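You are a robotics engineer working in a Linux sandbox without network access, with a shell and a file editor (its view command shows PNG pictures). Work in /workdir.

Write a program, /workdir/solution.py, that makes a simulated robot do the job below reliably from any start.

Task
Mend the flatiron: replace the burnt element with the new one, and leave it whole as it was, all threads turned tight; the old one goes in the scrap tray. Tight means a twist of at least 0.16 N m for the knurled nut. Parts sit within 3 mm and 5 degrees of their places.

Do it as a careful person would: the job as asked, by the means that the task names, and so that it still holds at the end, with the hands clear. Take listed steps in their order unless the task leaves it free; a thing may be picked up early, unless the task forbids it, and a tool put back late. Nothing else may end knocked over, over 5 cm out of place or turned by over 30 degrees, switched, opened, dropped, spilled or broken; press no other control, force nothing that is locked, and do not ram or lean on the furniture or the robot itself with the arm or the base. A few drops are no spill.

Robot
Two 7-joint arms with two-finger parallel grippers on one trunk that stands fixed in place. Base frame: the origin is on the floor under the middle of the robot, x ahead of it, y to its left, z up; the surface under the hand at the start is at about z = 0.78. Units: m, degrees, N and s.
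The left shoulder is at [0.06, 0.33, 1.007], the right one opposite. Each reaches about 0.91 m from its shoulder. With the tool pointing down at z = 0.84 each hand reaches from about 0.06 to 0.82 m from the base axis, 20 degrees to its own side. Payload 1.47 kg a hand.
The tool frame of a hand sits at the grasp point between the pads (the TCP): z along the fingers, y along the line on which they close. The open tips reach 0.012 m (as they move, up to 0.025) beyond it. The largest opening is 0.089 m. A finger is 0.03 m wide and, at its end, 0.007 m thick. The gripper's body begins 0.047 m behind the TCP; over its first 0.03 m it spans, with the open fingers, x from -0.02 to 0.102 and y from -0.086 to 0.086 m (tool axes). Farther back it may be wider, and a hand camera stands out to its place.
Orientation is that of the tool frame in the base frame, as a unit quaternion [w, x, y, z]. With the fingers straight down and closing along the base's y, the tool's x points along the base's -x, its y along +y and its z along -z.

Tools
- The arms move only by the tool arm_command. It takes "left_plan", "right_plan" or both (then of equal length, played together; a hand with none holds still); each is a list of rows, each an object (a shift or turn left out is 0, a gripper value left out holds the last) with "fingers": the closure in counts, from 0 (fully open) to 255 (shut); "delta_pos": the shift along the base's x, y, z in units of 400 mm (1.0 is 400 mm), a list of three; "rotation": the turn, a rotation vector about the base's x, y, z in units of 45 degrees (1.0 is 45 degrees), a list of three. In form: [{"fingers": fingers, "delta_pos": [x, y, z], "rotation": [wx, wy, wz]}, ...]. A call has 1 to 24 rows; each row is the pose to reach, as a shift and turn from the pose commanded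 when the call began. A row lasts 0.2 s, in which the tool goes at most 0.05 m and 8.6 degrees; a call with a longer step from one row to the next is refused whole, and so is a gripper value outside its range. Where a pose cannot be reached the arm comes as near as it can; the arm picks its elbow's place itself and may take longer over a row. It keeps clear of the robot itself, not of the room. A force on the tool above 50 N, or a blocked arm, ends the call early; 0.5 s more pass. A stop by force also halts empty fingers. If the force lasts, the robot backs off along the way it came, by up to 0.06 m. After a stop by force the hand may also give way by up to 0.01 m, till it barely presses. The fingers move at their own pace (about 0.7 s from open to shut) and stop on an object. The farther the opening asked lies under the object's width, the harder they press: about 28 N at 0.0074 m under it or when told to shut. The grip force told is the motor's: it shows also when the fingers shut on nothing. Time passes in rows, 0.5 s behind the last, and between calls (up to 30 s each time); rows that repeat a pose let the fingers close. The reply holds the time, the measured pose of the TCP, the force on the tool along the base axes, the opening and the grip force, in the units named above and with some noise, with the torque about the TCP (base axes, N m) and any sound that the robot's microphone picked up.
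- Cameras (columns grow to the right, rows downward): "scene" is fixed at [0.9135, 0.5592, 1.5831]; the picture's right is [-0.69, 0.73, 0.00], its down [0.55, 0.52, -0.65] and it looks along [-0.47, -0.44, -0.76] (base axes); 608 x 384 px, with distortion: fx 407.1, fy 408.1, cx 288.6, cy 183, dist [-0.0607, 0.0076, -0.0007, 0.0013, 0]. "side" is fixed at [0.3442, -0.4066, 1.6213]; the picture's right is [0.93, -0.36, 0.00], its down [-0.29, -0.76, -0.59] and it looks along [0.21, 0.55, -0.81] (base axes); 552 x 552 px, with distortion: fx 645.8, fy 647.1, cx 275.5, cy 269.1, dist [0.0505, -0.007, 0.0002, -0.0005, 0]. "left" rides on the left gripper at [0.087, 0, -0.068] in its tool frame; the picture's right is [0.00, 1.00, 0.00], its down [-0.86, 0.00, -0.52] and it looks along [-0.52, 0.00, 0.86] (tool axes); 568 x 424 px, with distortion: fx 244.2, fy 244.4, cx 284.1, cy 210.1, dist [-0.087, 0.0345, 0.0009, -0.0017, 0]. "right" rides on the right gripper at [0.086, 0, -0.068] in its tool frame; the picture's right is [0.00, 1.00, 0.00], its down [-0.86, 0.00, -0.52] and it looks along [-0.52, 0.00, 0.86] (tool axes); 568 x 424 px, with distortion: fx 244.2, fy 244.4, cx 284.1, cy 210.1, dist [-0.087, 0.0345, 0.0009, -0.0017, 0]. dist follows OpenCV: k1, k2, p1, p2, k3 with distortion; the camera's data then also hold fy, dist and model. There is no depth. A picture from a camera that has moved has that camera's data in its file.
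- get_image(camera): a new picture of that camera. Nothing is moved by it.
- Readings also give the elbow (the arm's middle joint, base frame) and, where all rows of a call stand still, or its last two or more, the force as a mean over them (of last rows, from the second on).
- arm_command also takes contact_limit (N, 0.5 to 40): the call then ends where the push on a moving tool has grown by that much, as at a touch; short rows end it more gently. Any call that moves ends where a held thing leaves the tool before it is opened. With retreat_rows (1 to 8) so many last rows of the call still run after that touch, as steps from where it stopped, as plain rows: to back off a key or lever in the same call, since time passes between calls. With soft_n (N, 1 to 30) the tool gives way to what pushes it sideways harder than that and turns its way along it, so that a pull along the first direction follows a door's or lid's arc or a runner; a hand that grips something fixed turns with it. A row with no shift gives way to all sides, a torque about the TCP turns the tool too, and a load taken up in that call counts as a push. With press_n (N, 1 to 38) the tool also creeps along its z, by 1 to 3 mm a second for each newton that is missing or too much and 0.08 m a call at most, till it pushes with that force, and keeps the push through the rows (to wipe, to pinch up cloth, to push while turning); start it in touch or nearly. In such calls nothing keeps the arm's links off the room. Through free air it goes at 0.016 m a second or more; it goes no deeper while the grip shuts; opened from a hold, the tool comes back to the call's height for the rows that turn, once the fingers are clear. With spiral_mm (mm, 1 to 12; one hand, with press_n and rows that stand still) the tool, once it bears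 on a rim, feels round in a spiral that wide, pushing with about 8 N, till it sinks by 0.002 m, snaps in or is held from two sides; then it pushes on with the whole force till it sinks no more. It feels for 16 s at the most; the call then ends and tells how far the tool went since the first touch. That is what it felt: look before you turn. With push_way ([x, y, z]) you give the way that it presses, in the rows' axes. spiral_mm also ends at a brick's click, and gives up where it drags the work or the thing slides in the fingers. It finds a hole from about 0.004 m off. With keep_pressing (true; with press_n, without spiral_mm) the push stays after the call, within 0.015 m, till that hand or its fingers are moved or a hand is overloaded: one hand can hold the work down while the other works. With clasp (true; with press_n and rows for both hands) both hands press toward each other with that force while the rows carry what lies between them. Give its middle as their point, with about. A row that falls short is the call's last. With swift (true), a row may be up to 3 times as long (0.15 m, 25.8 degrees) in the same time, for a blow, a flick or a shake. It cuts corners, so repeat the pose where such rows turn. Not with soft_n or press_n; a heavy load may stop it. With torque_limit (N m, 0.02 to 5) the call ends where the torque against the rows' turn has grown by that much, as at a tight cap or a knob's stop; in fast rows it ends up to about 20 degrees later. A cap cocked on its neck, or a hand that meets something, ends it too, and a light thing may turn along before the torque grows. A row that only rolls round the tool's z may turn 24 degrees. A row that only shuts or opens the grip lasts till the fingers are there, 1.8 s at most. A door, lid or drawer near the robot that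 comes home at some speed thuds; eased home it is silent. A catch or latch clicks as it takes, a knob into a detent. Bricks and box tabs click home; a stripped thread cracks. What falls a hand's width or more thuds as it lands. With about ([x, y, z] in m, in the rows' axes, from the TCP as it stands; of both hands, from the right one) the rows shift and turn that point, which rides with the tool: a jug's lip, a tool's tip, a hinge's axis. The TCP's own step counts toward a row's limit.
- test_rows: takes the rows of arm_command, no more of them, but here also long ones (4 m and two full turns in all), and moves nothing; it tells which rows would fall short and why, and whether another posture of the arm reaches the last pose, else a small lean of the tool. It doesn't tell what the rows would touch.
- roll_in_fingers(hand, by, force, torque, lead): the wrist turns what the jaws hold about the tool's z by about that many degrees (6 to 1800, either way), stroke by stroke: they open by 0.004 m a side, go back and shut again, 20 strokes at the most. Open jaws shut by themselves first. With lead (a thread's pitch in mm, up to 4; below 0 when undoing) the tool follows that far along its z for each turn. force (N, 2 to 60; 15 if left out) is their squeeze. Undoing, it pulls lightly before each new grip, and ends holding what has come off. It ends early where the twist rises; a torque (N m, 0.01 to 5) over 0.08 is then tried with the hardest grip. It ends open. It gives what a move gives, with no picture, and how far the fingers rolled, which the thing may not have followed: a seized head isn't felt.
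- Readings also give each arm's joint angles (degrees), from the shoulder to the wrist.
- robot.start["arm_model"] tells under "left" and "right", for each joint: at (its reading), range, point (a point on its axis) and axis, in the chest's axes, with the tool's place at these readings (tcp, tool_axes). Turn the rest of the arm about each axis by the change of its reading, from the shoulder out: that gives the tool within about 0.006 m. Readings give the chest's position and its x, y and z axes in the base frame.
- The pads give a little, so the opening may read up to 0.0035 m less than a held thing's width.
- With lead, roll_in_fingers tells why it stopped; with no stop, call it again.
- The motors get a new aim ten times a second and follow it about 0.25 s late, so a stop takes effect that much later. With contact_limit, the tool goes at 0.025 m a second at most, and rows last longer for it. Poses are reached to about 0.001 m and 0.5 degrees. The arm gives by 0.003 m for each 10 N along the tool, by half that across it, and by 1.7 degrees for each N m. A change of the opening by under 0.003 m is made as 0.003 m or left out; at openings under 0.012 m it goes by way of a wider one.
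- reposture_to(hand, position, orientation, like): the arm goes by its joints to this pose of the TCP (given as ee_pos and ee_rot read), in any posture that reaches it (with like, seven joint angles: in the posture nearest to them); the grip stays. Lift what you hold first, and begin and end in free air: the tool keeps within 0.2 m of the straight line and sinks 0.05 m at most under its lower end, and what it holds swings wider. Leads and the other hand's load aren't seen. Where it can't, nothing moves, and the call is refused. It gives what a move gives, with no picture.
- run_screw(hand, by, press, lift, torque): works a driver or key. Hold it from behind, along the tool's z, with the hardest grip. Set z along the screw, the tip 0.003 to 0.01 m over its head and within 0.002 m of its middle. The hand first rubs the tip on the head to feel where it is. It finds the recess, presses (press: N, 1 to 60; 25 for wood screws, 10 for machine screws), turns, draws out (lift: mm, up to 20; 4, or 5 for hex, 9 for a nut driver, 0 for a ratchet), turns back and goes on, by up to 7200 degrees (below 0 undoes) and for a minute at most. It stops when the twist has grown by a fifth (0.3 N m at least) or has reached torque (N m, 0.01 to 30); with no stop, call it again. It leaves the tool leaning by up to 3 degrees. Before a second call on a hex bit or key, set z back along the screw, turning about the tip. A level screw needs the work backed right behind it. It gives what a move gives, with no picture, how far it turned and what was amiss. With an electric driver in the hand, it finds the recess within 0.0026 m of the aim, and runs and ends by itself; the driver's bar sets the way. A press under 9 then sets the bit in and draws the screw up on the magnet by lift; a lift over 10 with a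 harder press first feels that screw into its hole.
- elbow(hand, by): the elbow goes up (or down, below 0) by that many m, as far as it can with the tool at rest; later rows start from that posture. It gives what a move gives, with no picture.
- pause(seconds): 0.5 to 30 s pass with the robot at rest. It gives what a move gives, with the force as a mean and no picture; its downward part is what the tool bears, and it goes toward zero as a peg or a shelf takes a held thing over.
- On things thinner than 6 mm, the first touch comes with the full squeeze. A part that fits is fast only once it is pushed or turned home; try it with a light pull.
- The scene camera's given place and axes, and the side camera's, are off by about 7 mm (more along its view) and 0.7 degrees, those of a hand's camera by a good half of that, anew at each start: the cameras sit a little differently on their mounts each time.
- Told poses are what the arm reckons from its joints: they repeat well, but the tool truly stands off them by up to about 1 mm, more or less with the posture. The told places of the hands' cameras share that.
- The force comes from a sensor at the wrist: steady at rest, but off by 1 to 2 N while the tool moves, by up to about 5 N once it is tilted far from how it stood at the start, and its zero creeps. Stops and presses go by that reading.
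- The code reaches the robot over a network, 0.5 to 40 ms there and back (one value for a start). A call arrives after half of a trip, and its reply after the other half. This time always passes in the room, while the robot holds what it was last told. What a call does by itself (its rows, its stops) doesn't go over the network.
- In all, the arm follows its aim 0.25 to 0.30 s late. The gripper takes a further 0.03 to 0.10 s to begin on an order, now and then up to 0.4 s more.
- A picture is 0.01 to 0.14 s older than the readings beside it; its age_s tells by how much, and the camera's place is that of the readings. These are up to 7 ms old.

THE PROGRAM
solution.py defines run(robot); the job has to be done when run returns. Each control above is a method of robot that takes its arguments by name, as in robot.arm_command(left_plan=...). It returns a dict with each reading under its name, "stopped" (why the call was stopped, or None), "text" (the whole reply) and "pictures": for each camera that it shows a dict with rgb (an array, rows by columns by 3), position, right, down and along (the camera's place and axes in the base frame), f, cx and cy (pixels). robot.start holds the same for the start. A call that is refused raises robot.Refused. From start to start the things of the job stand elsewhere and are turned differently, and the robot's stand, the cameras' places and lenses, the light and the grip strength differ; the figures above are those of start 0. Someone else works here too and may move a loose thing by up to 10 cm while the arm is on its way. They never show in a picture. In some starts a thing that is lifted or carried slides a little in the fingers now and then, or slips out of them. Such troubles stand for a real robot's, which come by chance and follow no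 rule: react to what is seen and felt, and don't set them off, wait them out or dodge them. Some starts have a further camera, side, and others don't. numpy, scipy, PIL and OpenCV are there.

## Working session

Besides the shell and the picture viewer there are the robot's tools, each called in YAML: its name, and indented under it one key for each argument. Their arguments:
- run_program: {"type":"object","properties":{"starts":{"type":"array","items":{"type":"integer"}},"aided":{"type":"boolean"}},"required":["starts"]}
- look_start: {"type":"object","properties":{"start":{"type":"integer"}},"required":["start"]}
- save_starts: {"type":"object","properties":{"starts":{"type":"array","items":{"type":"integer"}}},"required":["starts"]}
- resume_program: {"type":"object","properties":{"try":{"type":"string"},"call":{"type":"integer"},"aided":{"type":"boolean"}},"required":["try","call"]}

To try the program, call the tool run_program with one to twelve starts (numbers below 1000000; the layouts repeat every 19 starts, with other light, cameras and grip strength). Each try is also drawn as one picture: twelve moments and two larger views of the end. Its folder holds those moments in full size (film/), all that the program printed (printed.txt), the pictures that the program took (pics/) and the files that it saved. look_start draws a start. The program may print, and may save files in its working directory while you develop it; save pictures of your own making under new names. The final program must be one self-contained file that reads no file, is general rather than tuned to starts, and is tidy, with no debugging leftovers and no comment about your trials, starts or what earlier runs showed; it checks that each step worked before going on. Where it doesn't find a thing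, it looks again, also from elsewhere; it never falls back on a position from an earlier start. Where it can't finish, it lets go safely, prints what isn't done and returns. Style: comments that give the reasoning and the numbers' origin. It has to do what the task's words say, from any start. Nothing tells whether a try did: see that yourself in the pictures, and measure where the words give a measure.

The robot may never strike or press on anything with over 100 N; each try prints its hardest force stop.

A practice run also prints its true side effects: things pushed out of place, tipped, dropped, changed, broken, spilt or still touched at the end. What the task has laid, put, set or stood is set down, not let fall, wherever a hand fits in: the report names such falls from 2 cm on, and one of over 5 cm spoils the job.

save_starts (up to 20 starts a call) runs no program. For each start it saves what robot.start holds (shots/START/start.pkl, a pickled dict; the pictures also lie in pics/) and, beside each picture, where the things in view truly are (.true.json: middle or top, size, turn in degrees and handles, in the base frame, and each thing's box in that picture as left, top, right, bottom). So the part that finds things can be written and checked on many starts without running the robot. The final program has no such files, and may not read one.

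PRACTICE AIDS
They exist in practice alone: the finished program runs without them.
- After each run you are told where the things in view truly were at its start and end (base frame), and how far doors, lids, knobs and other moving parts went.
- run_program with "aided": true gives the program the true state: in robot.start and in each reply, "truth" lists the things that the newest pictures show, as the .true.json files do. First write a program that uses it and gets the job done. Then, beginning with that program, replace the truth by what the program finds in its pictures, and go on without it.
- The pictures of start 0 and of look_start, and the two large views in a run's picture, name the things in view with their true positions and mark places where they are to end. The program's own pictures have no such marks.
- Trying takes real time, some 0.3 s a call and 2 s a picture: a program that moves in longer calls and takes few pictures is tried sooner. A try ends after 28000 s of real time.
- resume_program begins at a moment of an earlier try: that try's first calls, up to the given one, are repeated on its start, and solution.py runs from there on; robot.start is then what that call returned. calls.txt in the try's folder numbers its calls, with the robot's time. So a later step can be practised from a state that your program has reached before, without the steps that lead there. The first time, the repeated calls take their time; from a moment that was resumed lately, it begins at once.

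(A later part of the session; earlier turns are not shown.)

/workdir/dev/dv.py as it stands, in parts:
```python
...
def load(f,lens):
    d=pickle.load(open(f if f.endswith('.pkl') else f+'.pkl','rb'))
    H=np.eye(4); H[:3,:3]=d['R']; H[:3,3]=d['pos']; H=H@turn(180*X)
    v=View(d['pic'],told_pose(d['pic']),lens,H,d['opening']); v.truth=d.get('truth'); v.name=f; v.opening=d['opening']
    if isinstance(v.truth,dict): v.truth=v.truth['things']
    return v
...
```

run_program:
  starts: [3040,3044,3045,3047,3048,3049,3051,3052,3053,3054,3056,3058]
  aided: true

```text
start 3040: the program ran to its end; ended at 768 s after 268 calls; force stops 0; side effects: none; picture: runs/037_start3040/film.png
truly, at the start (base frame, m): flatiron base middle [0.539, 0.17, 0.843], turned -91.0 degrees; new element middle [0.489, 0.404, 0.8], turned 176.0 degrees; chrome hood middle [0.539, 0.17, 0.812], turned -91.0 degrees; red flatiron handle middle [0.54, 0.189, 0.853], turned -91.0 degrees; knurled nut middle [0.54, 0.23, 0.894], turned -91.0 degrees; knurled nut middle [0.538, 0.13, 0.894], turned -91.0 degrees; scrap top [0.537, -0.113, 0.784], turned -91.0 degrees; grey silicone mat middle [0.539, 0.17, 0.782], turned -91.0 degrees; element rest middle [0.553, 0.438, 0.788], turned -65.0 degrees; scrap tray middle [0.537, -0.113, 0.791], turned -91.0 degrees
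truly, at the end (base frame, m): flatiron base middle [0.539, 0.171, 0.843], turned -91.0 degrees; new element middle [0.489, 0.404, 0.8], turned 176.0 degrees; chrome hood middle [0.54, 0.171, 0.812], turned -91.0 degrees; red flatiron handle middle [0.624, 0.213, 0.81], turned -95.0 degrees; knurled nut middle [0.488, 0.329, 0.786], turned 87.0 degrees; knurled nut middle [0.608, 0.321, 0.786], turned 143.0 degrees; scrap top [0.537, -0.113, 0.784], turned -91.0 degrees; element rest middle [0.553, 0.438, 0.788], turned -65.0 degrees; grey silicone mat middle [0.539, 0.17, 0.782], turned -91.0 degrees
truly, parts that move: large fibre router front antenna turns from 4 (shut) to 95 (open) degrees: 4.4 at the start, 4.4 to 4.4 on the way, 4.4 at the end
drop 0 up 0.100 edge 0.257
handle: INJECTED
   found (629.8 205.4 788.4 | -90.7 0.2 39.4) ERR [0.7 1.  0.5] yaw -0.7 tilt 40
handle: the fingers did not get round it
   found (631.4 205.4 788.7 | -90.5 0.4 39.7) ERR [0.1 0.9 0.7] yaw -0.6 tilt 40
handle: the fingers did not get round it
   found (646.2 201.7 790.0 | -96.7 -0.2 52.1) ERR [0.9 1.4 0.5] yaw -0.6 tilt 53
handle: the fingers did not get round it
   found (646.5 201.7 789.8 | -96.6 -0.2 52.1) ERR [0.2 1.4 0.3] yaw -0.5 tilt 53
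handle: the fingers did not get round it
   found (646.7 201.8 790.0 | -96.5 -0.1 52.7) ERR [0.1 1.4 0.2] yaw -0.5 tilt 53
handle: the fingers did not get round it
   found (646.9 201.7 789.8 | -96.4 -0.2 52.9) ERR [ 0.2  1.4 -0.1] yaw -0.4 tilt 53
handle: the fingers did not get round it
   found (647.1 201.8 790.1 | -96.3 -0.0 52.8) ERR [0.5 1.3 0.2] yaw -0.3 tilt 53
handle: the fingers did not get round it
Stopped: test over. Not done: drops.
end t 767.9 pictures 50

start 3044: the program ran to its end; ended at 502 s after 204 calls; force stops 0; side effects: none; picture: runs/037_start3044/film.png
truly, at the start (base frame, m): flatiron base middle [0.624, 0.218, 0.843], turned -89.0 degrees; new element middle [0.585, 0.477, 0.802], turned 145.0 degrees; chrome hood middle [0.624, 0.218, 0.812], turned -89.0 degrees; red flatiron handle middle [0.624, 0.237, 0.853], turned -89.0 degrees; knurled nut middle [0.623, 0.277, 0.894], turned -89.0 degrees; knurled nut middle [0.624, 0.178, 0.894], turned -89.0 degrees; scrap top [0.636, -0.054, 0.784], turned -98.0 degrees; scrap tray middle [0.636, -0.054, 0.791], turned -98.0 degrees
truly, at the end (base frame, m): flatiron base middle [0.624, 0.218, 0.843], turned -89.0 degrees; new element middle [0.585, 0.477, 0.802], turned 145.0 degrees; chrome hood middle [0.624, 0.218, 0.812], turned -89.0 degrees; red flatiron handle middle [0.512, 0.205, 0.815], turned -101.0 degrees; knurled nut middle [0.675, 0.367, 0.786], turned 117.0 degrees; knurled nut middle [0.72, 0.488, 0.786], turned 14.0 degrees; scrap top [0.636, -0.054, 0.784], turned -98.0 degrees; element rest middle [0.619, 0.487, 0.788], turned -75.0 degrees; grey silicone mat middle [0.624, 0.218, 0.782], turned -89.0 degrees
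truly, parts that move: large fibre router front antenna turns from 4 (shut) to 95 (open) degrees: 4.4 at the start, 4.4 to 4.4 on the way, 4.4 at the end
drop 0 up 0.081 edge 0.240
handle: INJECTED
   found (700.9 213.4 794.0 | -91.3 -0.1 -91.2) ERR [-0.9  0.1  0.3] yaw -0.4 tilt 90
handle: the fingers did not get round it
   found (701.2 213.3 794.0 | -91.4 -0.3 -91.4) ERR [-0.6 -0.   0.1] yaw -0.7 tilt 90
solution.py:1322: UserWarning: Gimbal lock detected. Setting third angle to zero since it is not possible to uniquely determine all angles.
  grip = part.usual if seated else self.choose_grip(part)
   turned round (483.0 15.0 793.0 | -90.0 0.0 -90.0)
   recovered 497.9
The flatiron is mended, and the burnt element is in the scrap tray.
end t 502.1 pictures 27

start 3045: the program ran to its end; ended at 499 s after 203 calls; force stops 0; side effects: none; picture: runs/037_start3045/film.png
truly, at the start (base frame, m): flatiron base middle [0.641, 0.144, 0.843], turned -61.0 degrees; new element middle [0.641, 0.389, 0.805], turned -32.0 degrees; chrome hood middle [0.641, 0.144, 0.812], turned -61.0 degrees; red flatiron handle middle [0.632, 0.161, 0.853], turned -61.0 degrees; knurled nut middle [0.613, 0.197, 0.894], turned -61.0 degrees; knurled nut middle [0.661, 0.109, 0.894], turned -61.0 degrees; scrap top [0.655, -0.186, 0.784], turned -82.0 degrees; scrap tray middle [0.655, -0.186, 0.791], turned -82.0 degrees; grey silicone mat middle [0.641, 0.144, 0.782], turned -61.0 degrees; element rest middle [0.646, 0.422, 0.788], turned -79.0 degrees
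truly, at the end (base frame, m): flatiron base middle [0.641, 0.145, 0.843], turned -61.0 degrees; new element middle [0.641, 0.389, 0.805], turned -32.0 degrees; chrome hood middle [0.641, 0.145, 0.812], turned -61.0 degrees; red flatiron handle middle [0.555, -0.149, 0.815], turned -91.0 degrees; knurled nut middle [0.668, -0.023, 0.786], turned 172.0 degrees; knurled nut middle [0.727, 0.48, 0.786], turned 48.0 degrees; scrap top [0.655, -0.186, 0.784], turned -82.0 degrees; element rest middle [0.646, 0.422, 0.788], turned -79.0 degrees
truly, parts that move: bit case lid turns from 0 (shut) to 165 (open) degrees: -0 at the start, -0 to -0 on the way, -0 at the end; large fibre router front antenna turns from 4 (shut) to 95 (open) degrees: 4.4 at the start, 4.4 to 4.4 on the way, 4.4 at the end
drop 0 up 0.109 edge 0.233
handle: INJECTED
   found (702.4 197.0 797.6 | -55.5 0.1 -94.0) ERR [-1.2  0.6  0.2] yaw 0.6 tilt 93
handle: the fingers did not get round it
   found (703.0 197.4 797.9 | -55.6 -0.2 -94.9) ERR [-0.6  1.  -0.1] yaw 0.1 tilt 93
   turned round (515.5 15.6 793.0 | -70.0 0.0 -90.0)
   recovered 493.9
The flatiron is mended, and the burnt element is in the scrap tray.
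end t 498.8 pictures 27

start 3047: the program ran to its end; ended at 474 s after 191 calls; force stops 0; side effects: none; picture: runs/037_start3047/film.png
truly, at the start (base frame, m): flatiron base middle [0.611, 0.102, 0.843], turned -74.0 degrees; new element middle [0.651, 0.438, 0.8], turned 149.0 degrees; chrome hood middle [0.611, 0.102, 0.812], turned -74.0 degrees; red flatiron handle middle [0.606, 0.12, 0.853], turned -74.0 degrees; knurled nut middle [0.595, 0.159, 0.894], turned -74.0 degrees; knurled nut middle [0.623, 0.063, 0.894], turned -74.0 degrees; scrap top [0.641, -0.238, 0.784], turned -85.0 degrees; grey silicone mat middle [0.612, 0.102, 0.782], turned -74.0 degrees; scrap tray middle [0.641, -0.238, 0.791], turned -85.0 degrees
truly, at the end (base frame, m): flatiron base middle [0.611, 0.102, 0.843], turned -74.0 degrees; new element middle [0.651, 0.438, 0.8], turned 149.0 degrees; chrome hood middle [0.611, 0.102, 0.812], turned -74.0 degrees; red flatiron handle middle [0.517, 0.047, 0.815], turned -81.0 degrees; knurled nut middle [0.616, 0.269, 0.786], turned 165.0 degrees; knurled nut middle [0.623, -0.054, 0.786], turned 161.0 degrees; scrap top [0.641, -0.238, 0.784], turned -85.0 degrees; element rest middle [0.7, 0.416, 0.788], turned -90.0 degrees
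truly, parts that move: large fibre router front antenna turns from 4 (shut) to 95 (open) degrees: 4.4 at the start, 4.4 to 4.4 on the way, 4.4 at the end
drop 0 up 0.106 edge 0.225
handle: INJECTED
   found (712.0 204.7 793.3 | -44.1 -0.4 -91.6) ERR [ 0.5 -0.6 -0.8] yaw -0.5 tilt 90
   turned round (513.0 315.0 793.0 | -90.0 0.0 -90.0)
   recovered 469.7
The flatiron is mended, and the burnt element is in the scrap tray.
end t 473.7 pictures 24

start 3048: the program ran to its end; ended at 475 s after 190 calls; force stops 0; side effects: none; picture: runs/037_start3048/film.png
truly, at the start (base frame, m): flatiron base middle [0.641, 0.2, 0.843], turned -99.0 degrees; new element middle [0.615, 0.516, 0.804], turned 161.0 degrees; chrome hood middle [0.641, 0.2, 0.812], turned -99.0 degrees; red flatiron handle middle [0.644, 0.218, 0.853], turned -99.0 degrees; knurled nut middle [0.65, 0.259, 0.894], turned -99.0 degrees; knurled nut middle [0.635, 0.16, 0.894], turned -99.0 degrees; scrap top [0.603, -0.07, 0.784], turned -89.0 degrees; grey silicone mat middle [0.641, 0.2, 0.782], turned -99.0 degrees; scrap tray middle [0.603, -0.07, 0.791], turned -89.0 degrees
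truly, at the end (base frame, m): flatiron base middle [0.641, 0.2, 0.843], turned -99.0 degrees; new element middle [0.615, 0.516, 0.804], turned 161.0 degrees; chrome hood middle [0.641, 0.2, 0.812], turned -99.0 degrees; red flatiron handle middle [0.51, -0.016, 0.815], turned -92.0 degrees; knurled nut middle [0.727, 0.11, 0.786], turned 26.0 degrees; knurled nut middle [0.703, 0.042, 0.786], turned 62.0 degrees; scrap top [0.603, -0.07, 0.784], turned -89.0 degrees; grey silicone mat middle [0.641, 0.2, 0.782], turned -99.0 degrees; element rest middle [0.664, 0.488, 0.788], turned -73.0 degrees
truly, parts that move: large fibre router front antenna turns from 4 (shut) to 95 (open) degrees: 4.4 at the start, 4.4 to 4.4 on the way, 4.4 at the end; bit case lid turns from 0 (shut) to 165 (open) degrees: -0 at the start, -0 to -0 on the way, -0 at the end
drop 0 up 0.136 edge 0.210
handle: INJECTED
   found (716.4 409.2 804.6 | -82.3 -0.3 -100.9) ERR [ 0.1  2.2 -1.1] yaw 0.3 tilt 100
   turned round (505.5 405.0 793.0 | -90.0 0.0 -90.0)
   recovered 471.4
The flatiron is mended, and the burnt element is in the scrap tray.
end t 475.3 pictures 24

start 3049: the program ran to its end; ended at 744 s after 292 calls; force stops 0; side effects: none; picture: runs/037_start3049/film.png
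truly, at the start (base frame, m): flatiron base middle [0.586, 0.191, 0.843], turned -70.0 degrees; new element middle [0.592, 0.486, 0.805], turned -62.0 degrees; chrome hood middle [0.586, 0.191, 0.812], turned -70.0 degrees; red flatiron handle middle [0.58, 0.209, 0.853], turned -70.0 degrees; knurled nut middle [0.566, 0.247, 0.894], turned -70.0 degrees; knurled nut middle [0.6, 0.153, 0.894], turned -70.0 degrees; scrap top [0.547, -0.097, 0.784], turned -88.0 degrees; scrap tray middle [0.547, -0.097, 0.791], turned -88.0 degrees; grey silicone mat middle [0.586, 0.191, 0.782], turned -70.0 degrees
truly, at the end (base frame, m): flatiron base middle [0.586, 0.192, 0.843], turned -70.0 degrees; new element middle [0.592, 0.486, 0.805], turned -62.0 degrees; chrome hood middle [0.586, 0.192, 0.812], turned -70.0 degrees; red flatiron handle middle [0.514, 0.104, 0.815], turned 110.0 degrees; knurled nut middle [0.652, 0.045, 0.786], turned 148.0 degrees; knurled nut middle [0.645, -0.03, 0.786], turned 61.0 degrees; scrap top [0.547, -0.097, 0.784], turned -88.0 degrees; grey silicone mat middle [0.586, 0.192, 0.782], turned -70.0 degrees; element rest middle [0.633, 0.482, 0.788], turned -95.0 degrees
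truly, parts that move: large fibre router front antenna turns from 4 (shut) to 95 (open) degrees: 4.4 at the start, 4.4 to 4.4 on the way, 4.4 at the end; bit case lid turns from 0 (shut) to 165 (open) degrees: -0 at the start, -0 to -0 on the way, -0 at the end
drop 0 up 0.136 edge 0.237
handle: INJECTED
   found (681.5 262.5 780.0 | -58.6 0.0 0.0) ERR [-0.4  0.6  0. ] yaw 0.4 tilt 0
   retaken, grip usual True
   recovered 405.1
drop 1 up 0.131 edge 0.237
handle: INJECTED
   found (723.4 148.1 780.0 | -70.5 0.0 0.0) ERR [0.2 0.  0. ] yaw -0.5 tilt 0
   retaken, grip usual True
   recovered 483.2
drop 2 up 0.101 edge 0.237
handle: INJECTED
   found (685.9 235.3 790.3 | -75.9 -0.1 55.0) ERR [-0.2  0.5  0.4] yaw 0.1 tilt 56
handle: the fingers did not get round it
   found (696.9 237.6 792.5 | -76.7 -0.0 79.5) ERR [0.2 1.  0.9] yaw -0.7 tilt 81
   found (651.0 275.7 796.2 | 143.6 -1.7 92.0) ERR [ 0.3  0.3 -0.4] yaw 1.4 tilt 91
   recovered 738.9
The flatiron is mended, and the burnt element is in the scrap tray.
end t 744.2 pictures 42

start 3051: the program ran to its end; ended at 638 s after 266 calls; force stops 0; side effects: none; picture: runs/037_start3051/film.png
truly, at the start (base frame, m): flatiron base middle [0.523, 0.102, 0.843], turned -93.0 degrees; new element middle [0.619, 0.405, 0.802], turned -171.0 degrees; chrome hood middle [0.523, 0.102, 0.812], turned -93.0 degrees; red flatiron handle middle [0.525, 0.121, 0.853], turned -93.0 degrees; knurled nut middle [0.527, 0.161, 0.894], turned -93.0 degrees; knurled nut middle [0.521, 0.062, 0.894], turned -93.0 degrees; scrap top [0.59, -0.216, 0.784], turned -80.0 degrees; grey silicone mat middle [0.523, 0.102, 0.782], turned -93.0 degrees; scrap tray middle [0.59, -0.216, 0.791], turned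 -80.0 degrees; element rest middle [0.628, 0.362, 0.788], turned -80.0 degrees
truly, at the end (base frame, m): flatiron base middle [0.523, 0.103, 0.843], turned -93.0 degrees; new element middle [0.619, 0.405, 0.802], turned -171.0 degrees; chrome hood middle [0.523, 0.103, 0.812], turned -93.0 degrees; red flatiron handle middle [0.655, 0.157, 0.815], turned 60.0 degrees; knurled nut middle [0.54, -0.06, 0.786], turned 123.0 degrees; knurled nut middle [0.481, -0.061, 0.786], turned 165.0 degrees; scrap top [0.59, -0.216, 0.784], turned -80.0 degrees; element rest middle [0.628, 0.362, 0.788], turned -80.0 degrees; grey silicone mat middle [0.523, 0.102, 0.782], turned -93.0 degrees
truly, parts that move: large fibre router front antenna turns from 4 (shut) to 95 (open) degrees: 4.4 at the start, 4.4 to 4.4 on the way, 4.4 at the end; large fibre router power button slides from 0 (shut) to 2 (open) mm: -0 at the start, -0 to -0 on the way, -0 at the end
drop 0 up 0.109 edge 0.207
handle: INJECTED
   found (606.1 93.8 794.2 | -94.2 -0.0 -92.1) ERR [-0.3 -0.3 -0.1] yaw 0.8 tilt 90
solution.py:1322: UserWarning: Gimbal lock detected. Setting third angle to zero since it is not possible to uniquely determine all angles.
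  grip = part.usual if seated else self.choose_grip(part)
   turned round (470.5 300.6 793.0 | -70.0 0.0 -90.0)
   recovered 451.8
drop 1 up 0.095 edge 0.237
handle: INJECTED
   found (669.8 129.2 780.0 | -64.1 0.0 0.0) ERR [-0.4 -0.3  0. ] yaw -0.1 tilt 0
   retaken, grip usual True
   recovered 536.5
drop 2 up 0.088 edge 0.237
handle: INJECTED
   found (684.8 85.1 792.2 | -77.5 -0.3 89.1) ERR [ 0.5 -0.2 -0.3] yaw -0.3 tilt 90
   recovered 633.7
The flatiron is mended, and the burnt element is in the scrap tray.
end t 637.9 pictures 35

start 3052: the program ran to its end; ended at 798 s after 284 calls; force stops 0; side effects: none; picture: runs/037_start3052/film.png
truly, at the start (base frame, m): flatiron base middle [0.584, 0.15, 0.843], turned -97.0 degrees; new element middle [0.602, 0.522, 0.804], turned 59.0 degrees; chrome hood middle [0.584, 0.15, 0.812], turned -97.0 degrees; red flatiron handle middle [0.587, 0.169, 0.853], turned -97.0 degrees; knurled nut middle [0.592, 0.209, 0.894], turned -97.0 degrees; knurled nut middle [0.579, 0.11, 0.894], turned -97.0 degrees; scrap top [0.578, -0.128, 0.784], turned -90.0 degrees; grey silicone mat middle [0.584, 0.15, 0.782], turned -97.0 degrees; element rest middle [0.619, 0.449, 0.788], turned -98.0 degrees
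truly, at the end (base frame, m): flatiron base middle [0.584, 0.15, 0.843], turned -98.0 degrees; new element middle [0.602, 0.522, 0.804], turned 59.0 degrees; chrome hood middle [0.583, 0.151, 0.812], turned -98.0 degrees; red flatiron handle middle [0.658, 0.045, 0.796], turned -64.0 degrees; knurled nut middle [0.66, 0.3, 0.786], turned 106.0 degrees; knurled nut middle [0.668, 0.027, 0.786], turned 67.0 degrees; scrap top [0.578, -0.135, 0.784], turned -90.0 degrees; element rest middle [0.619, 0.449, 0.788], turned -98.0 degrees; grey silicone mat middle [0.584, 0.15, 0.782], turned -97.0 degrees
truly, parts that move: large fibre router front antenna turns from 4 (shut) to 95 (open) degrees: 4.4 at the start, 4.4 to 4.4 on the way, 4.4 at the end; bit case lid turns from 0 (shut) to 165 (open) degrees: -0 at the start, -0 to -0 on the way, -0 at the end; large fibre router power button slides from 0 (shut) to 2 (open) mm: -0 at the start, -0 to -0 on the way, -0 at the end
drop 0 up 0.125 edge 0.260
handle: INJECTED
   found (694.6 52.8 795.0 | -64.3 2.0 87.3) ERR [1.  1.1 1. ] yaw -2.1 tilt 89
handle: the fingers did not get round it
   found (696.3 52.4 793.5 | -65.5 0.8 87.4) ERR [ 2.5  1.5 -0.8] yaw -2.2 tilt 89
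handle: the fingers did not get round it
   found (694.4 52.6 794.5 | -64.2 1.8 86.9) ERR [0.8 0.9 0.7] yaw -1.9 tilt 89
solution.py:1322: UserWarning: Gimbal lock detected. Setting third angle to zero since it is not possible to uniquely determine all angles.
  grip = part.usual if seated else self.choose_grip(part)
handle: the fingers did not get round it
   found (694.9 52.5 794.3 | -64.5 1.4 86.8) ERR [1.3 0.9 0.5] yaw -1.8 tilt 89
handle: the fingers did not get round it
   found (694.6 52.9 795.0 | -64.1 2.0 87.9) ERR [1.  1.2 0.6] yaw -2.0 tilt 89
handle: the fingers did not get round it
   found (694.5 52.8 794.6 | -64.1 1.8 86.9) ERR [0.9 1.  0.8] yaw -1.8 tilt 89
handle: the fingers did not get round it
   found (694.8 52.5 794.3 | -64.5 1.5 86.9) ERR [1.2 0.9 0.5] yaw -1.8 tilt 89
handle: the fingers did not get round it
Stopped: test over. Not done: drops.
end t 797.7 pictures 52

start 3053: the program ran to its end; ended at 584 s after 246 calls; force stops 0; side effects: none; picture: runs/037_start3053/film.png
truly, at the start (base frame, m): flatiron base middle [0.59, 0.087, 0.843], turned -96.0 degrees; new element middle [0.565, 0.359, 0.802], turned 103.0 degrees; chrome hood middle [0.59, 0.087, 0.812], turned -96.0 degrees; red flatiron handle middle [0.592, 0.106, 0.853], turned -96.0 degrees; knurled nut middle [0.596, 0.146, 0.894], turned -96.0 degrees; knurled nut middle [0.586, 0.047, 0.894], turned -96.0 degrees; scrap top [0.572, -0.211, 0.784], turned -76.0 degrees; scrap tray middle [0.572, -0.211, 0.791], turned -76.0 degrees; grey silicone mat middle [0.59, 0.087, 0.782], turned -96.0 degrees
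truly, at the end (base frame, m): flatiron base middle [0.577, 0.094, 0.843], turned -97.0 degrees; new element middle [0.565, 0.359, 0.802], turned 103.0 degrees; chrome hood middle [0.576, 0.095, 0.812], turned -97.0 degrees; red flatiron handle middle [0.492, 0.077, 0.815], turned -102.0 degrees; knurled nut middle [0.533, -0.068, 0.786], turned 114.0 degrees; knurled nut middle [0.653, 0.232, 0.786], turned 131.0 degrees; scrap top [0.572, -0.211, 0.784], turned -76.0 degrees; element rest middle [0.619, 0.357, 0.788], turned -80.0 degrees
truly, parts that move: bit case lid turns from 0 (shut) to 165 (open) degrees: -0 at the start, -0 to -0 on the way, -0 at the end
drop 0 up 0.086 edge 0.260
handle: INJECTED
   found (671.0 -9.2 783.1 | -76.5 1.7 -4.6) ERR [-0.2 -0.4  0.2] yaw 0.5 tilt 5
   retaken, grip usual True
   recovered 438.8
drop 1 up 0.099 edge 0.260
handle: INJECTED
   found (682.1 95.4 795.3 | -117.4 -0.6 -91.9) ERR [0.5 0.7 0. ] yaw -1.0 tilt 92
   turned round (514.5 450.0 793.0 | 90.0 0.0 -90.0)
   recovered 579.6
The flatiron is mended, and the burnt element is in the scrap tray.
end t 583.5 pictures 31

start 3054: the program ran to its end; ended at 456 s after 190 calls; force stops 0; side effects: none; picture: runs/037_start3054/film.png
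truly, at the start (base frame, m): flatiron base middle [0.572, 0.194, 0.843], turned -93.0 degrees; new element middle [0.567, 0.517, 0.798], turned -154.0 degrees; chrome hood middle [0.572, 0.194, 0.812], turned -93.0 degrees; red flatiron handle middle [0.573, 0.213, 0.853], turned -93.0 degrees; knurled nut middle [0.575, 0.253, 0.894], turned -93.0 degrees; knurled nut middle [0.57, 0.153, 0.894], turned -93.0 degrees; scrap top [0.579, -0.135, 0.784], turned -92.0 degrees
truly, at the end (base frame, m): flatiron base middle [0.571, 0.194, 0.843], turned -94.0 degrees; new element middle [0.567, 0.517, 0.798], turned -154.0 degrees; chrome hood middle [0.571, 0.195, 0.812], turned -95.0 degrees; red flatiron handle middle [0.69, 0.143, 0.815], turned -90.0 degrees; knurled nut middle [0.54, 0.036, 0.786], turned 105.0 degrees; knurled nut middle [0.601, 0.029, 0.786], turned 118.0 degrees; scrap top [0.579, -0.135, 0.784], turned -92.0 degrees; grey silicone mat middle [0.572, 0.194, 0.782], turned -93.0 degrees; element rest middle [0.66, 0.452, 0.788], turned -89.0 degrees
truly, parts that move: large fibre router front antenna turns from 4 (shut) to 95 (open) degrees: 4.4 at the start, 4.4 to 4.4 on the way, 4.4 at the end; bit case lid turns from 0 (shut) to 165 (open) degrees: -0 at the start, -0 to -0 on the way, -0 at the end
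drop 0 up 0.122 edge 0.252
handle: INJECTED
   found (667.2 99.6 793.1 | -84.3 -0.3 -91.1) ERR [-0.9  0.5 -0.6] yaw -0.6 tilt 90
   turned round (502.5 409.5 793.0 | 180.0 0.0 -90.0)
   recovered 451.3
The flatiron is mended, and the burnt element is in the scrap tray.
end t 455.5 pictures 24

start 3056: the program ran to its end; ended at 461 s after 172 calls; force stops 0; side effects: none; picture: runs/037_start3056/film.png
truly, at the start (base frame, m): flatiron base middle [0.503, 0.144, 0.843], turned -97.0 degrees; new element middle [0.556, 0.356, 0.802], turned -27.0 degrees; chrome hood middle [0.503, 0.144, 0.812], turned -97.0 degrees; red flatiron handle middle [0.505, 0.163, 0.853], turned -97.0 degrees; knurled nut middle [0.51, 0.203, 0.894], turned -97.0 degrees; knurled nut middle [0.498, 0.103, 0.894], turned -97.0 degrees; scrap top [0.517, -0.143, 0.784], turned -98.0 degrees; scrap tray middle [0.517, -0.143, 0.791], turned -98.0 degrees; grey silicone mat middle [0.503, 0.144, 0.782], turned -97.0 degrees
truly, at the end (base frame, m): flatiron base middle [0.503, 0.144, 0.843], turned -97.0 degrees; new element middle [0.556, 0.356, 0.802], turned -27.0 degrees; chrome hood middle [0.502, 0.145, 0.812], turned -97.0 degrees; red flatiron handle middle [0.421, 0.246, 0.815], turned 80.0 degrees; knurled nut middle [0.6, 0.027, 0.786], turned 112.0 degrees; knurled nut middle [0.578, 0.285, 0.786], turned 123.0 degrees; scrap top [0.517, -0.143, 0.784], turned -98.0 degrees; element rest middle [0.581, 0.42, 0.788], turned -94.0 degrees; grey silicone mat middle [0.503, 0.144, 0.782], turned -97.0 degrees
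truly, parts that move: large fibre router front antenna turns from 4 (shut) to 95 (open) degrees: 4.4 at the start, 4.4 to 4.4 on the way, 4.4 at the end; bit case lid turns from 0 (shut) to 165 (open) degrees: -0 at the start, -0 to -0 on the way, -0 at the end
drop 0 up 0.091 edge 0.235
handle: INJECTED
   found (593.5 50.0 798.0 | -118.6 -0.4 92.6) ERR [-0.6  0.  -0.7] yaw -0.2 tilt 90
   recovered 456.7
The flatiron is mended, and the burnt element is in the scrap tray.
end t 461.4 pictures 23

start 3058: the program ran to its end; ended at 581 s after 246 calls; force stops 0; side effects: none; picture: runs/037_start3058/film.png
truly, at the start (base frame, m): flatiron base middle [0.603, 0.23, 0.843], turned -103.0 degrees; new element middle [0.631, 0.565, 0.804], turned 112.0 degrees; chrome hood middle [0.603, 0.23, 0.812], turned -103.0 degrees; red flatiron handle middle [0.607, 0.248, 0.853], turned -103.0 degrees; knurled nut middle [0.616, 0.288, 0.894], turned -103.0 degrees; knurled nut middle [0.593, 0.19, 0.894], turned -103.0 degrees; scrap top [0.63, -0.077, 0.784], turned -92.0 degrees; element rest middle [0.66, 0.515, 0.788], turned -71.0 degrees; grey silicone mat middle [0.603, 0.23, 0.782], turned -103.0 degrees; scrap tray middle [0.63, -0.077, 0.791], turned -92.0 degrees
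truly, at the end (base frame, m): flatiron base middle [0.603, 0.23, 0.843], turned -103.0 degrees; new element middle [0.631, 0.565, 0.804], turned 112.0 degrees; chrome hood middle [0.603, 0.23, 0.812], turned -103.0 degrees; red flatiron handle middle [0.714, 0.205, 0.815], turned -100.0 degrees; knurled nut middle [0.682, 0.375, 0.786], turned 89.0 degrees; knurled nut middle [0.691, 0.094, 0.786], turned 90.0 degrees; scrap top [0.63, -0.077, 0.784], turned -92.0 degrees; grey silicone mat middle [0.603, 0.23, 0.782], turned -103.0 degrees; element rest middle [0.66, 0.515, 0.788], turned -71.0 degrees
truly, parts that move: large fibre router front antenna turns from 4 (shut) to 95 (open) degrees: 4.4 at the start, 4.4 to 4.4 on the way, 4.4 at the end; bit case lid turns from 0 (shut) to 165 (open) degrees: -0 at the start, -0 to -0 on the way, -0 at the end
drop 0 up 0.106 edge 0.233
handle: INJECTED
   found (716.7 166.9 780.0 | -103.6 0.0 0.0) ERR [-0.1 -0.8  0. ] yaw 0.4 tilt 0
   retaken, grip usual True
   recovered 413.6
drop 1 up 0.081 edge 0.233
handle: INJECTED
   found (736.7 197.3 780.0 | -79.1 0.0 0.0) ERR [-0.1 -0.3  0. ] yaw -0.1 tilt 0
   retaken, grip usual True
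   recovered 497.2
drop 2 up 0.109 edge 0.233
handle: INJECTED
   found (719.1 122.8 780.0 | -89.8 0.0 0.0) ERR [ 0.  -0.7  0. ] yaw 0.2 tilt 0
   retaken, grip usual True
   recovered 576.5
The flatiron is mended, and the burnt element is in the scrap tray.
end t 580.8 pictures 36
```

```bash
cd /workdir && cp -r src dev/src_037 && for s in 3040 3052 3044 3045 3049; do echo == $s; grep -A600 "SCENARIO handle" runs/037_start$s/log.txt | awk '/GRIP/{g=$0} /GRASP/{print g; p=1} p&&/PRINT|RELEASE|PARK|TURN/{p=0} p' | sed 's/stopped in row.*/STOP/; s/left hand out of reach.*/SHORT/' | cut -c1-170 | head -34; done
```

```text
== 3040

 388.8      GRASP handle
 393.6          . (583.0 205.6 856.5 | -90.6 0.2 39.2) lag [ 0.1 -0.1 10.9] F [0.5 0.6 0.8] tz -0.04 op 55.1 0.0 q [ 32 -26  20] STOP
 407.3      GRIP 11 (50.0 16.7 32.5 | -90.0 -60.0 -0.0) -> (623.0 155.2 824.0 | 179.6 -20.3 -0.4)
 432.9      GRASP handle
 437.5          . (623.1 155.0 852.9 | 179.6 -20.2 -0.3) lag [ 0.1 -0.2 -0.2] F [-0.1  0.1  0. ] tz 0.01 op 55.1 0.1 q [  -6   40 -152] 
 438.6          . (623.6 154.8 852.1 | 179.6 -20.2 -0.4) lag [ 0.6 -0.4 28.1] F [0.2 0.1 0.2] tz -0.01 op 55.1 0.1 q [  -6   40 -152] STOP
 407.3      GRIP 11 (50.0 16.7 32.5 | -90.0 -60.0 -0.0) -> (623.0 155.2 824.0 | 179.6 -20.3 -0.4)
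 498.8      GRASP handle
 501.7          . (588.6 208.2 901.3 | -96.8 -0.4 52.0) lag [ 0.3 -0.4 65.8] F [ 0.3  0.4 -0.1] tz -0.07 op 55.1 0.1 q [-108  116  -58] STOP
 407.3      GRIP 11 (50.0 16.7 32.5 | -90.0 -60.0 -0.0) -> (623.0 155.2 824.0 | 179.6 -20.3 -0.4)
 560.7      GRASP handle
 563.6          . (588.3 208.3 901.2 | -96.6 0.1 51.8) lag [-0.2 -0.2 65.9] F [0.2 0.1 0.3] tz -0.01 op 55.1 0.0 q [-106  114  -55] STOP
 589.2      GRIP 2 (0.0 0.0 74.0 | 180.0 0.0 0.0) -> (588.2 208.5 834.8 | 83.5 0.1 -52.7)
 626.8      GRASP handle
 629.7          . (588.5 208.5 902.1 | 83.7 0.1 -52.7) lag [ 0.3 -0.  48.1] F [0.  0.2 0.2] tz -0.03 op 55.1 0.0 q [-104  111  129] STOP
 659.4      GRIP 3 (-6.5 0.0 76.0 | 0.0 -15.0 0.0) -> (587.4 215.1 835.7 | -108.5 -9.2 53.9)
 693.4      GRASP handle
 695.3          . (587.4 215.5 926.5 | -108.3 -9.2 53.6) lag [-0.   0.4 90.8] F [-0.9  0.3  1.3] tz 0.01 op 55.1 0.1 q [ 118 -111  -95] STOP
 719.9      GRIP 4 (6.5 -0.0 76.0 | 180.0 -15.0 0.0) -> (586.2 202.1 836.0 | 95.7 -9.0 -53.8)
 757.4      GRASP handle
 762.1          . (586.5 201.9 859.9 | 95.9 -9.2 -53.6) lag [ 0.3 -0.2 23.9] F [0.3 1.1 1.7] tz -0.08 op 55.1 0.0 q [-89 107 144] STOP
== 3052
 347.6      GRIP 11 (50.0 16.7 32.5 | -90.0 -60.0 -0.0) -> (688.0 -6.5 811.5 | -155.3 27.3 -2.2)
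 376.2      GRASP handle
 381.6          . (688.3 -6.4 831.5 | -155.2 27.4 -2.3) lag [0.3 0.1 0.2] F [ 0.  -0.1  0.3] tz 0.04 op 55.1 0.1 q [  46  -17 -109] 
 383.1          . (688.4 -6.7 817.1 | -155.3 27.4 -2.4) lag [ 0.4 -0.2  5.6] F [-0.3  0.4  1.3] tz 0.03 op 55.8 0.7 q [  46  -17 -108] STOP
 425.1      GRIP 11 (50.0 16.7 32.5 | -90.0 -60.0 -0.0) -> (688.2 -6.5 810.9 | -155.9 27.4 -0.9)
 458.6      GRASP handle
 464.1          . (688.0 -6.2 831.7 | -155.7 27.2 -0.5) lag [-0.2  0.3  0.9] F [0.1 0.  0.1] tz 0.04 op 55.1 0.1 q [  40   -9 -106] 
 465.6          . (688.3 -6.3 817.8 | -155.7 27.1 -0.8) lag [0.1 0.2 6.9] F [-0.5  0.2  1. ] tz 0.04 op 55.8 0.8 q [  41  -11 -106] STOP
 490.6      GRIP 15 (50.0 20.0 21.5 | -90.0 -90.0 0.0) -> (698.1 -1.8 814.1 | -154.1 -3.1 -1.8)
 523.5      GRASP handle
 528.8          . (683.5 5.7 844.2 | -154.1 -3.1 -1.7) lag [-0.4  0.2  0.1] F [0.  0.1 0. ] tz 0.03 op 55.1 0.0 q [  26    2 -127] 
 529.9          . (686.4 4.5 835.0 | -154.1 -3.1 -1.7) lag [-11.7   6.3  20.9] F [ 0.  -0.2  0. ] tz 0.03 op 55.1 0.1 q [  26    2 -127]  SHORT
 554.3      GRIP 17 (50.0 18.5 12.3 | 90.0 -70.0 180.0) -> (706.5 2.1 812.2 | -153.9 -23.2 -1.5)
 587.2      GRASP handle
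 592.5          . (638.3 36.9 842.5 | -153.8 -23.1 -1.7) lag [-0.4  0.4  0.3] F [ 0.2 -0.2  0. ] tz 0.02 op 55.1 0.0 q [  17   18 -129] 
 593.4          . (638.7 36.2 840.9 | -153.8 -23.1 -1.6) lag [-67.8  34.1  28.7] F [0.3 0.  0. ] tz 0.03 op 55.1 0.0 q [  17   18 -129]  SHORT
 618.6      GRIP 11 (50.0 16.7 32.5 | -90.0 -60.0 -0.0) -> (688.0 -6.5 811.1 | -155.1 27.9 -2.2)
 652.1      GRASP handle
 657.5          . (688.2 -6.4 831.0 | -155.2 27.7 -2.4) lag [0.2 0.1 0.1] F [ 0.3 -0.4 -0.1] tz 0.06 op 55.1 0.0 q [  46  -17 -109] 
 659.0          . (688.1 -6.8 817.2 | -155.3 27.7 -2.5) lag [ 0.1 -0.3  6.1] F [0.1 0.  0.4] tz 0.05 op 55.8 0.3 q [  46  -17 -108] STOP
 618.6      GRIP 11 (50.0 16.7 32.5 | -90.0 -60.0 -0.0) -> (688.0 -6.5 811.1 | -155.1 27.9 -2.2)
 720.5      GRASP handle
 725.0          . (627.8 20.4 858.9 | -64.2 1.7 87.0) lag [-0.2 -0.  26.1] F [0.1 0.  0. ] tz 0.04 op 55.1 0.1 q [ 82 -43  54] STOP
 752.0      GRIP 15 (50.0 20.0 21.5 | -90.0 -90.0 0.0) -> (698.2 -1.9 814.2 | -154.4 -3.1 -1.5)
 785.0      GRASP handle
 790.3          . (685.8 3.8 843.8 | -154.6 -3.0 -1.5) lag [-0.  -0.8 -0.4] F [ 0.2 -0.6  0.2] tz 0.03 op 55.1 0.0 q [  26    3 -127] 
 791.2          . (686.5 4.8 839.4 | -154.6 -3.0 -1.5) lag [-11.7   6.7  25.2] F [ 0.5 -0.3  0.1] tz 0.02 op 55.1 0.1 q [  26    3 -127]  SHORT
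== 3044
 355.6      GRIP 18 (50.0 -18.5 12.3 | -90.0 -70.0 -180.0) -> (712.4 163.1 812.3 | -1.3 -18.8 -0.1)
 374.7      GRASP handle
 380.1          . (712.4 163.4 832.3 | -1.2 -18.6 -0.0) lag [-0.   0.3  0.3] F [-0.8  0.2  0.1] tz 0.0 op 55.3 0.0 q [ 6 10 28] 
 381.6          . (712.9 163.5 817.1 | -1.2 -18.5 -0.0) lag [0.5 0.4 4.8] F [-1.  -0.1 -0.6] tz 0.01 op 55.3 0.1 q [ 6 10 28] STOP
 396.9      GRIP 16 (50.0 -20.0 21.5 | 90.0 -90.0 0.0) -> (722.0 162.9 813.7 | -1.4 1.4 -0.3)
 418.5      GRASP handle
 423.6          . (721.8 163.1 844.1 | -1.1 1.5 -0.2) lag [-0.2  0.2  0.4] F [-0.5  0.1 -0.6] tz 0.02 op 55.3 0.0 q [14  0 13] 
 425.8          . (721.7 163.4 813.7 | -1.1 1.5 -0.2) lag [-0.3  0.5 -0. ] F [-0.2  0.  -0.6] tz 0.02 op 55.3 0.1 q [14  0 13] 
 427.1          . (721.7 163.5 813.8 | -1.1 1.5 -0.2) lag [-0.3  0.6  0.1] F [-0.6  0.4 -0.5] tz 0.08 op 26.0 27.8 q [14  0 13] 
 429.3        . (721.9 163.2 843.8 | -1.2 1.5 -0.4) lag [-0.1  0.3  0.1] F [-0.4  0.5 -2.1] tz 0.02 op 26.0 28.1 q [14  0 13] 
 430.8        . (700.6 168.5 996.5 | -1.2 1.5 -0.4) lag [-0.1  0.2  0.5] F [-0.4  0.2 -1.6] tz 0.01 op 26.0 27.3 q [14  1 13] 
 449.8      GRIP 14 (50.0 -18.5 29.4 | 90.0 -70.0 -0.0) -> (512.4 -35.6 810.2 | -0.1 20.0 0.5)
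 453.8      GRASP handle
 459.1          . (512.4 -35.2 830.2 | -0.0 20.0 0.6) lag [-0.   0.4  0. ] F [ 0.1  0.4 -1. ] tz 0.05 op 55.3 0.1 q [29  8 34] 
 460.7          . (512.5 -35.3 810.3 | -0.0 20.0 0.6) lag [0.1 0.3 0.1] F [ 0.4  0.2 -1.2] tz 0.04 op 55.3 0.0 q [29  8 34] 
 462.0          . (512.5 -35.4 810.3 | -0.0 20.0 0.6) lag [0.1 0.2 0.1] F [ 0.3  0.1 -1.2] tz 0.04 op 26.0 27.6 q [29  8 34] 
 464.2        . (512.7 -35.7 840.3 | 0.1 20.0 0.4) lag [ 0.3 -0.1  0.1] F [ 0.1  0.4 -2.7] tz 0.04 op 26.0 27.7 q [29  8 34] 
 465.9        . (512.4 -35.6 996.4 | -0.0 20.0 0.5) lag [-0.   0.   0.4] F [ 0.3  0.4 -2.5] tz 0.04 op 26.0 28.0 q [30  9 37] 
== 3045
 358.2      GRIP 20 (50.0 -15.5 5.2 | -90.0 -55.0 -180.0) -> (735.9 159.3 812.6 | 34.4 -31.0 0.1)
 378.0      GRASP handle
 382.6          . (735.7 159.6 860.0 | 34.5 -30.9 0.3) lag [-0.2  0.3 27.8] F [-0.1  0.2  0.5] tz 0.0 op 55.2 0.0 q [ 28 -11  75] STOP
 397.8      GRIP 18 (50.0 -18.5 12.3 | -90.0 -70.0 -180.0) -> (742.6 164.0 815.5 | 34.5 -15.1 -0.3)
 418.3      GRASP handle
 423.6          . (742.1 164.0 830.2 | 34.4 -15.1 -0.2) lag [-0.5 -0.  -0.2] F [-0.1  0.2 -0.1] tz 0.01 op 55.2 0.0 q [19 -4 58] 
 425.0          . (742.2 163.8 815.8 | 34.4 -15.2 -0.3) lag [-0.4 -0.2  0.3] F [-0.1  0.1 -0.1] tz 0.01 op 55.2 0.1 q [19 -4 58] 
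 426.3          . (742.3 163.8 815.8 | 34.4 -15.2 -0.3) lag [-0.3 -0.2  0.3] F [-0.3  0.3 -0.1] tz 0.01 op 26.0 27.9 q [19 -4 58] 
 428.5        . (743.1 164.0 845.5 | 34.4 -15.2 -0.4) lag [ 0.5 -0.   0. ] F [-0.2 -0.2 -1.7] tz 0.01 op 26.0 27.9 q [19 -4 58] 
 430.1        . (742.1 164.1 996.0 | 34.4 -15.2 -0.4) lag [-0.5  0.1  0. ] F [ 0.  -0.1 -1.6] tz 0.0 op 26.0 27.6 q [19 -4 53] 
 449.2      GRIP 14 (50.0 -18.5 29.4 | 90.0 -70.0 -0.0) -> (559.6 -22.0 810.5 | 20.0 20.0 0.8)
 453.5      GRASP handle
 458.8          . (559.1 -21.8 830.2 | 19.8 20.0 0.8) lag [-0.5  0.2 -0.3] F [ 0.3 -0.1 -0.3] tz -0.03 op 55.2 0.0 q [22 12 49] 
 460.4          . (559.5 -22.1 810.8 | 19.8 20.0 0.7) lag [-0.1 -0.1  0.3] F [ 0.   0.  -0.2] tz -0.02 op 55.2 0.1 q [22 12 48] 
 461.7          . (559.4 -22.1 810.9 | 19.8 20.0 0.7) lag [-0.2 -0.1  0.4] F [ 0.2 -0.1 -0.2] tz -0.01 op 26.0 28.0 q [22 12 48] 
 463.8        . (559.2 -22.6 840.7 | 19.8 20.0 0.6) lag [-0.4 -0.6  0.2] F [ 0.1  0.1 -1.5] tz -0.01 op 26.0 27.4 q [22 12 49] 
 465.4        . (557.7 -20.8 996.7 | 19.8 20.0 0.6) lag [-0.3  0.1  0.7] F [ 0.   0.2 -1.1] tz 0.0 op 26.0 27.8 q [23 13 53] 
== 3049

 378.4      GRASP handle
 383.1          . (681.5 262.1 853.9 | -58.6 0.2 0.0) lag [-0.  -0.4 -0.1] F [-0.1 -0.2  0.3] tz 0.0 op 55.2 0.1 q [  4   3 -51] 
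 384.5          . (681.6 262.2 854.1 | -58.6 0.2 0.0) lag [ 0.1 -0.3  0.1] F [0.1 0.2 0.5] tz -0.02 op 24.0 28.3 q [  4   3 -51] 
 386.7        . (681.6 262.3 883.7 | -58.6 0.1 0.1) lag [ 0.1 -0.2 -0.3] F [ 0.  -0.3 -1. ] tz -0.01 op 24.0 27.6 q [  4   3 -51] 
 388.2        . (680.7 262.2 996.2 | -58.6 0.2 0.0) lag [-0.8 -0.3  0.2] F [ 0.  -0.1 -1. ] tz -0.01 op 24.0 27.7 q [  4   3 -51] 

 408.0      GRASP handle
 413.7          . (667.2 277.9 853.6 | -70.0 0.2 0.0) lag [-0.3 -0.1 -0.4] F [-0.2 -0.2  0.5] tz -0.01 op 55.2 0.1 q [  1   5 -63] 
 415.0          . (667.3 277.9 853.8 | -70.0 0.2 0.0) lag [-0.2 -0.1 -0.2] F [0.  0.  0.6] tz -0.01 op 24.0 27.9 q [  1   5 -63] 
 417.2        . (667.1 278.1 883.4 | -70.0 0.2 0.0) lag [-0.4  0.1 -0.6] F [-0.1  0.  -1. ] tz -0.01 op 24.0 27.6 q [  1   6 -63] 
 418.6        . (667.0 278.0 995.8 | -70.0 0.2 0.0) lag [-0.5 -0.  -0.2] F [-0.2  0.1 -1. ] tz -0.01 op 24.0 28.1 q [  1   6 -63] 
 419.6      . (666.6 277.9 984.9 | -70.2 -3.8 1.4) lag [-0.9  0.4  0. ] F [-0.3 -0.1 -0.9] tz -0.01 op 24.0 27.6 q [ -1   7 -65] 
 419.6    SCENARIO handle 1 up 0.131 (667.5 277.5 780.0 | -70.0 0.0 0.0)
 420.7      . (666.7 277.2 995.1 | -70.2 -3.8 1.6) lag [-0.8 -0.3  0.2] F [ 0.  -0.2  0.1] tz -0.01 op 55.2 0.1 q [ -1   7 -65]  heard: thud

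 454.6      GRASP handle
 459.4          . (723.3 148.1 854.3 | -70.5 0.1 -0.1) lag [-0.1  0.   0.3] F [0.  0.  0.3] tz -0.02 op 55.2 0.0 q [ 14   3 -54] 
 460.7          . (723.2 148.1 854.3 | -70.5 0.1 -0.1) lag [-0.2  0.   0.3] F [-0.1  0.   0.2] tz -0.01 op 24.0 28.1 q [ 14   3 -54] 
 462.9        . (723.8 148.2 884.3 | -70.5 0.1 -0.1) lag [0.4 0.1 0.3] F [-0.2 -0.1 -0.9] tz -0.01 op 24.0 27.9 q [ 14   3 -54] 
 464.4        . (704.1 153.3 996.0 | -70.5 0.1 -0.1) lag [-0.  -0.1  0. ] F [-0.2 -0.3 -1.1] tz -0.01 op 24.0 27.8 q [ 14   3 -54] 

 488.4      GRASP handle
 493.1          . (667.2 277.4 853.5 | -70.0 0.2 0.0) lag [-0.3 -0.1 -0.5] F [0.  0.  0.3] tz 0.0 op 55.2 0.0 q [  4   1 -65] 
 494.5          . (667.3 277.5 853.7 | -70.0 0.0 0.0) lag [-0.2 -0.  -0.3] F [0.1 0.1 0.5] tz -0.01 op 24.0 27.8 q [  4   1 -65] 
 496.7        . (667.0 277.8 883.6 | -70.0 0.0 0.0) lag [-0.5  0.3 -0.4] F [-0.1 -0.1 -1.2] tz -0.02 op 24.0 28.0 q [  4   1 -65] 
 498.1        . (666.9 277.9 995.5 | -70.0 0.0 0.0) lag [-0.6  0.4 -0.5] F [ 0.2 -0.1 -0.9] tz -0.01 op 24.0 28.0 q [  4   1 -65] 
 499.2      . (667.4 277.6 955.2 | -70.1 -0.5 0.2) lag [-0.1  0.1  0.1] F [ 0.   0.  -0.8] tz -0.02 op 24.0 27.9 q [  4   2 -65] 
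 499.2    SCENARIO handle 2 up 0.101 (667.5 277.5 780.0 | -70.0 0.0 0.0)
 500.4      . (667.0 277.7 965.2 | -70.1 -0.5 0.2) lag [-0.5  0.2  0.1] F [-0.2 -0.1  0. ] tz -0.01 op 55.2 0.0 q [  4   2 -65]  heard: thud

 537.5      GRASP handle
 542.1          . (628.1 221.2 861.1 | -76.0 -0.1 54.8) lag [1.  0.6 8.8] F [1.3 0.8 1.2] tz -0.04 op 55.2 0.0 q [ 31 -17  53] STOP
 556.5      GRIP 11 (50.0 16.7 32.5 | -90.0 -60.0 -0.0) -> (680.2 182.3 814.8 | -166.7 19.5 0.0)
```

```bash
cd /workdir && python3 - <<'P'
import cv2,glob,numpy as np,pickle
ims=[]
for s,ns in ((3040,(18,19,20,21,22,25)),(3052,(18,19,20,21,22,25))):
    for n in ns:
        d=pickle.load(open('runs/037_start%d/v%03d.pkl'%(s,n),'rb')); im=cv2.imdecode(d['pic']['rgb'],1)[...,::-1].copy(); cv2.putText(im,'%d/%d'%(s,n),(3,16),0,.55,(0,0,255),2); ims.append(im)
cv2.imwrite('v/s.png',np.vstack([np.hstack(ims[i:i+3]) for i in range(0,12,3)]))
P
```

```text
(no output)
```

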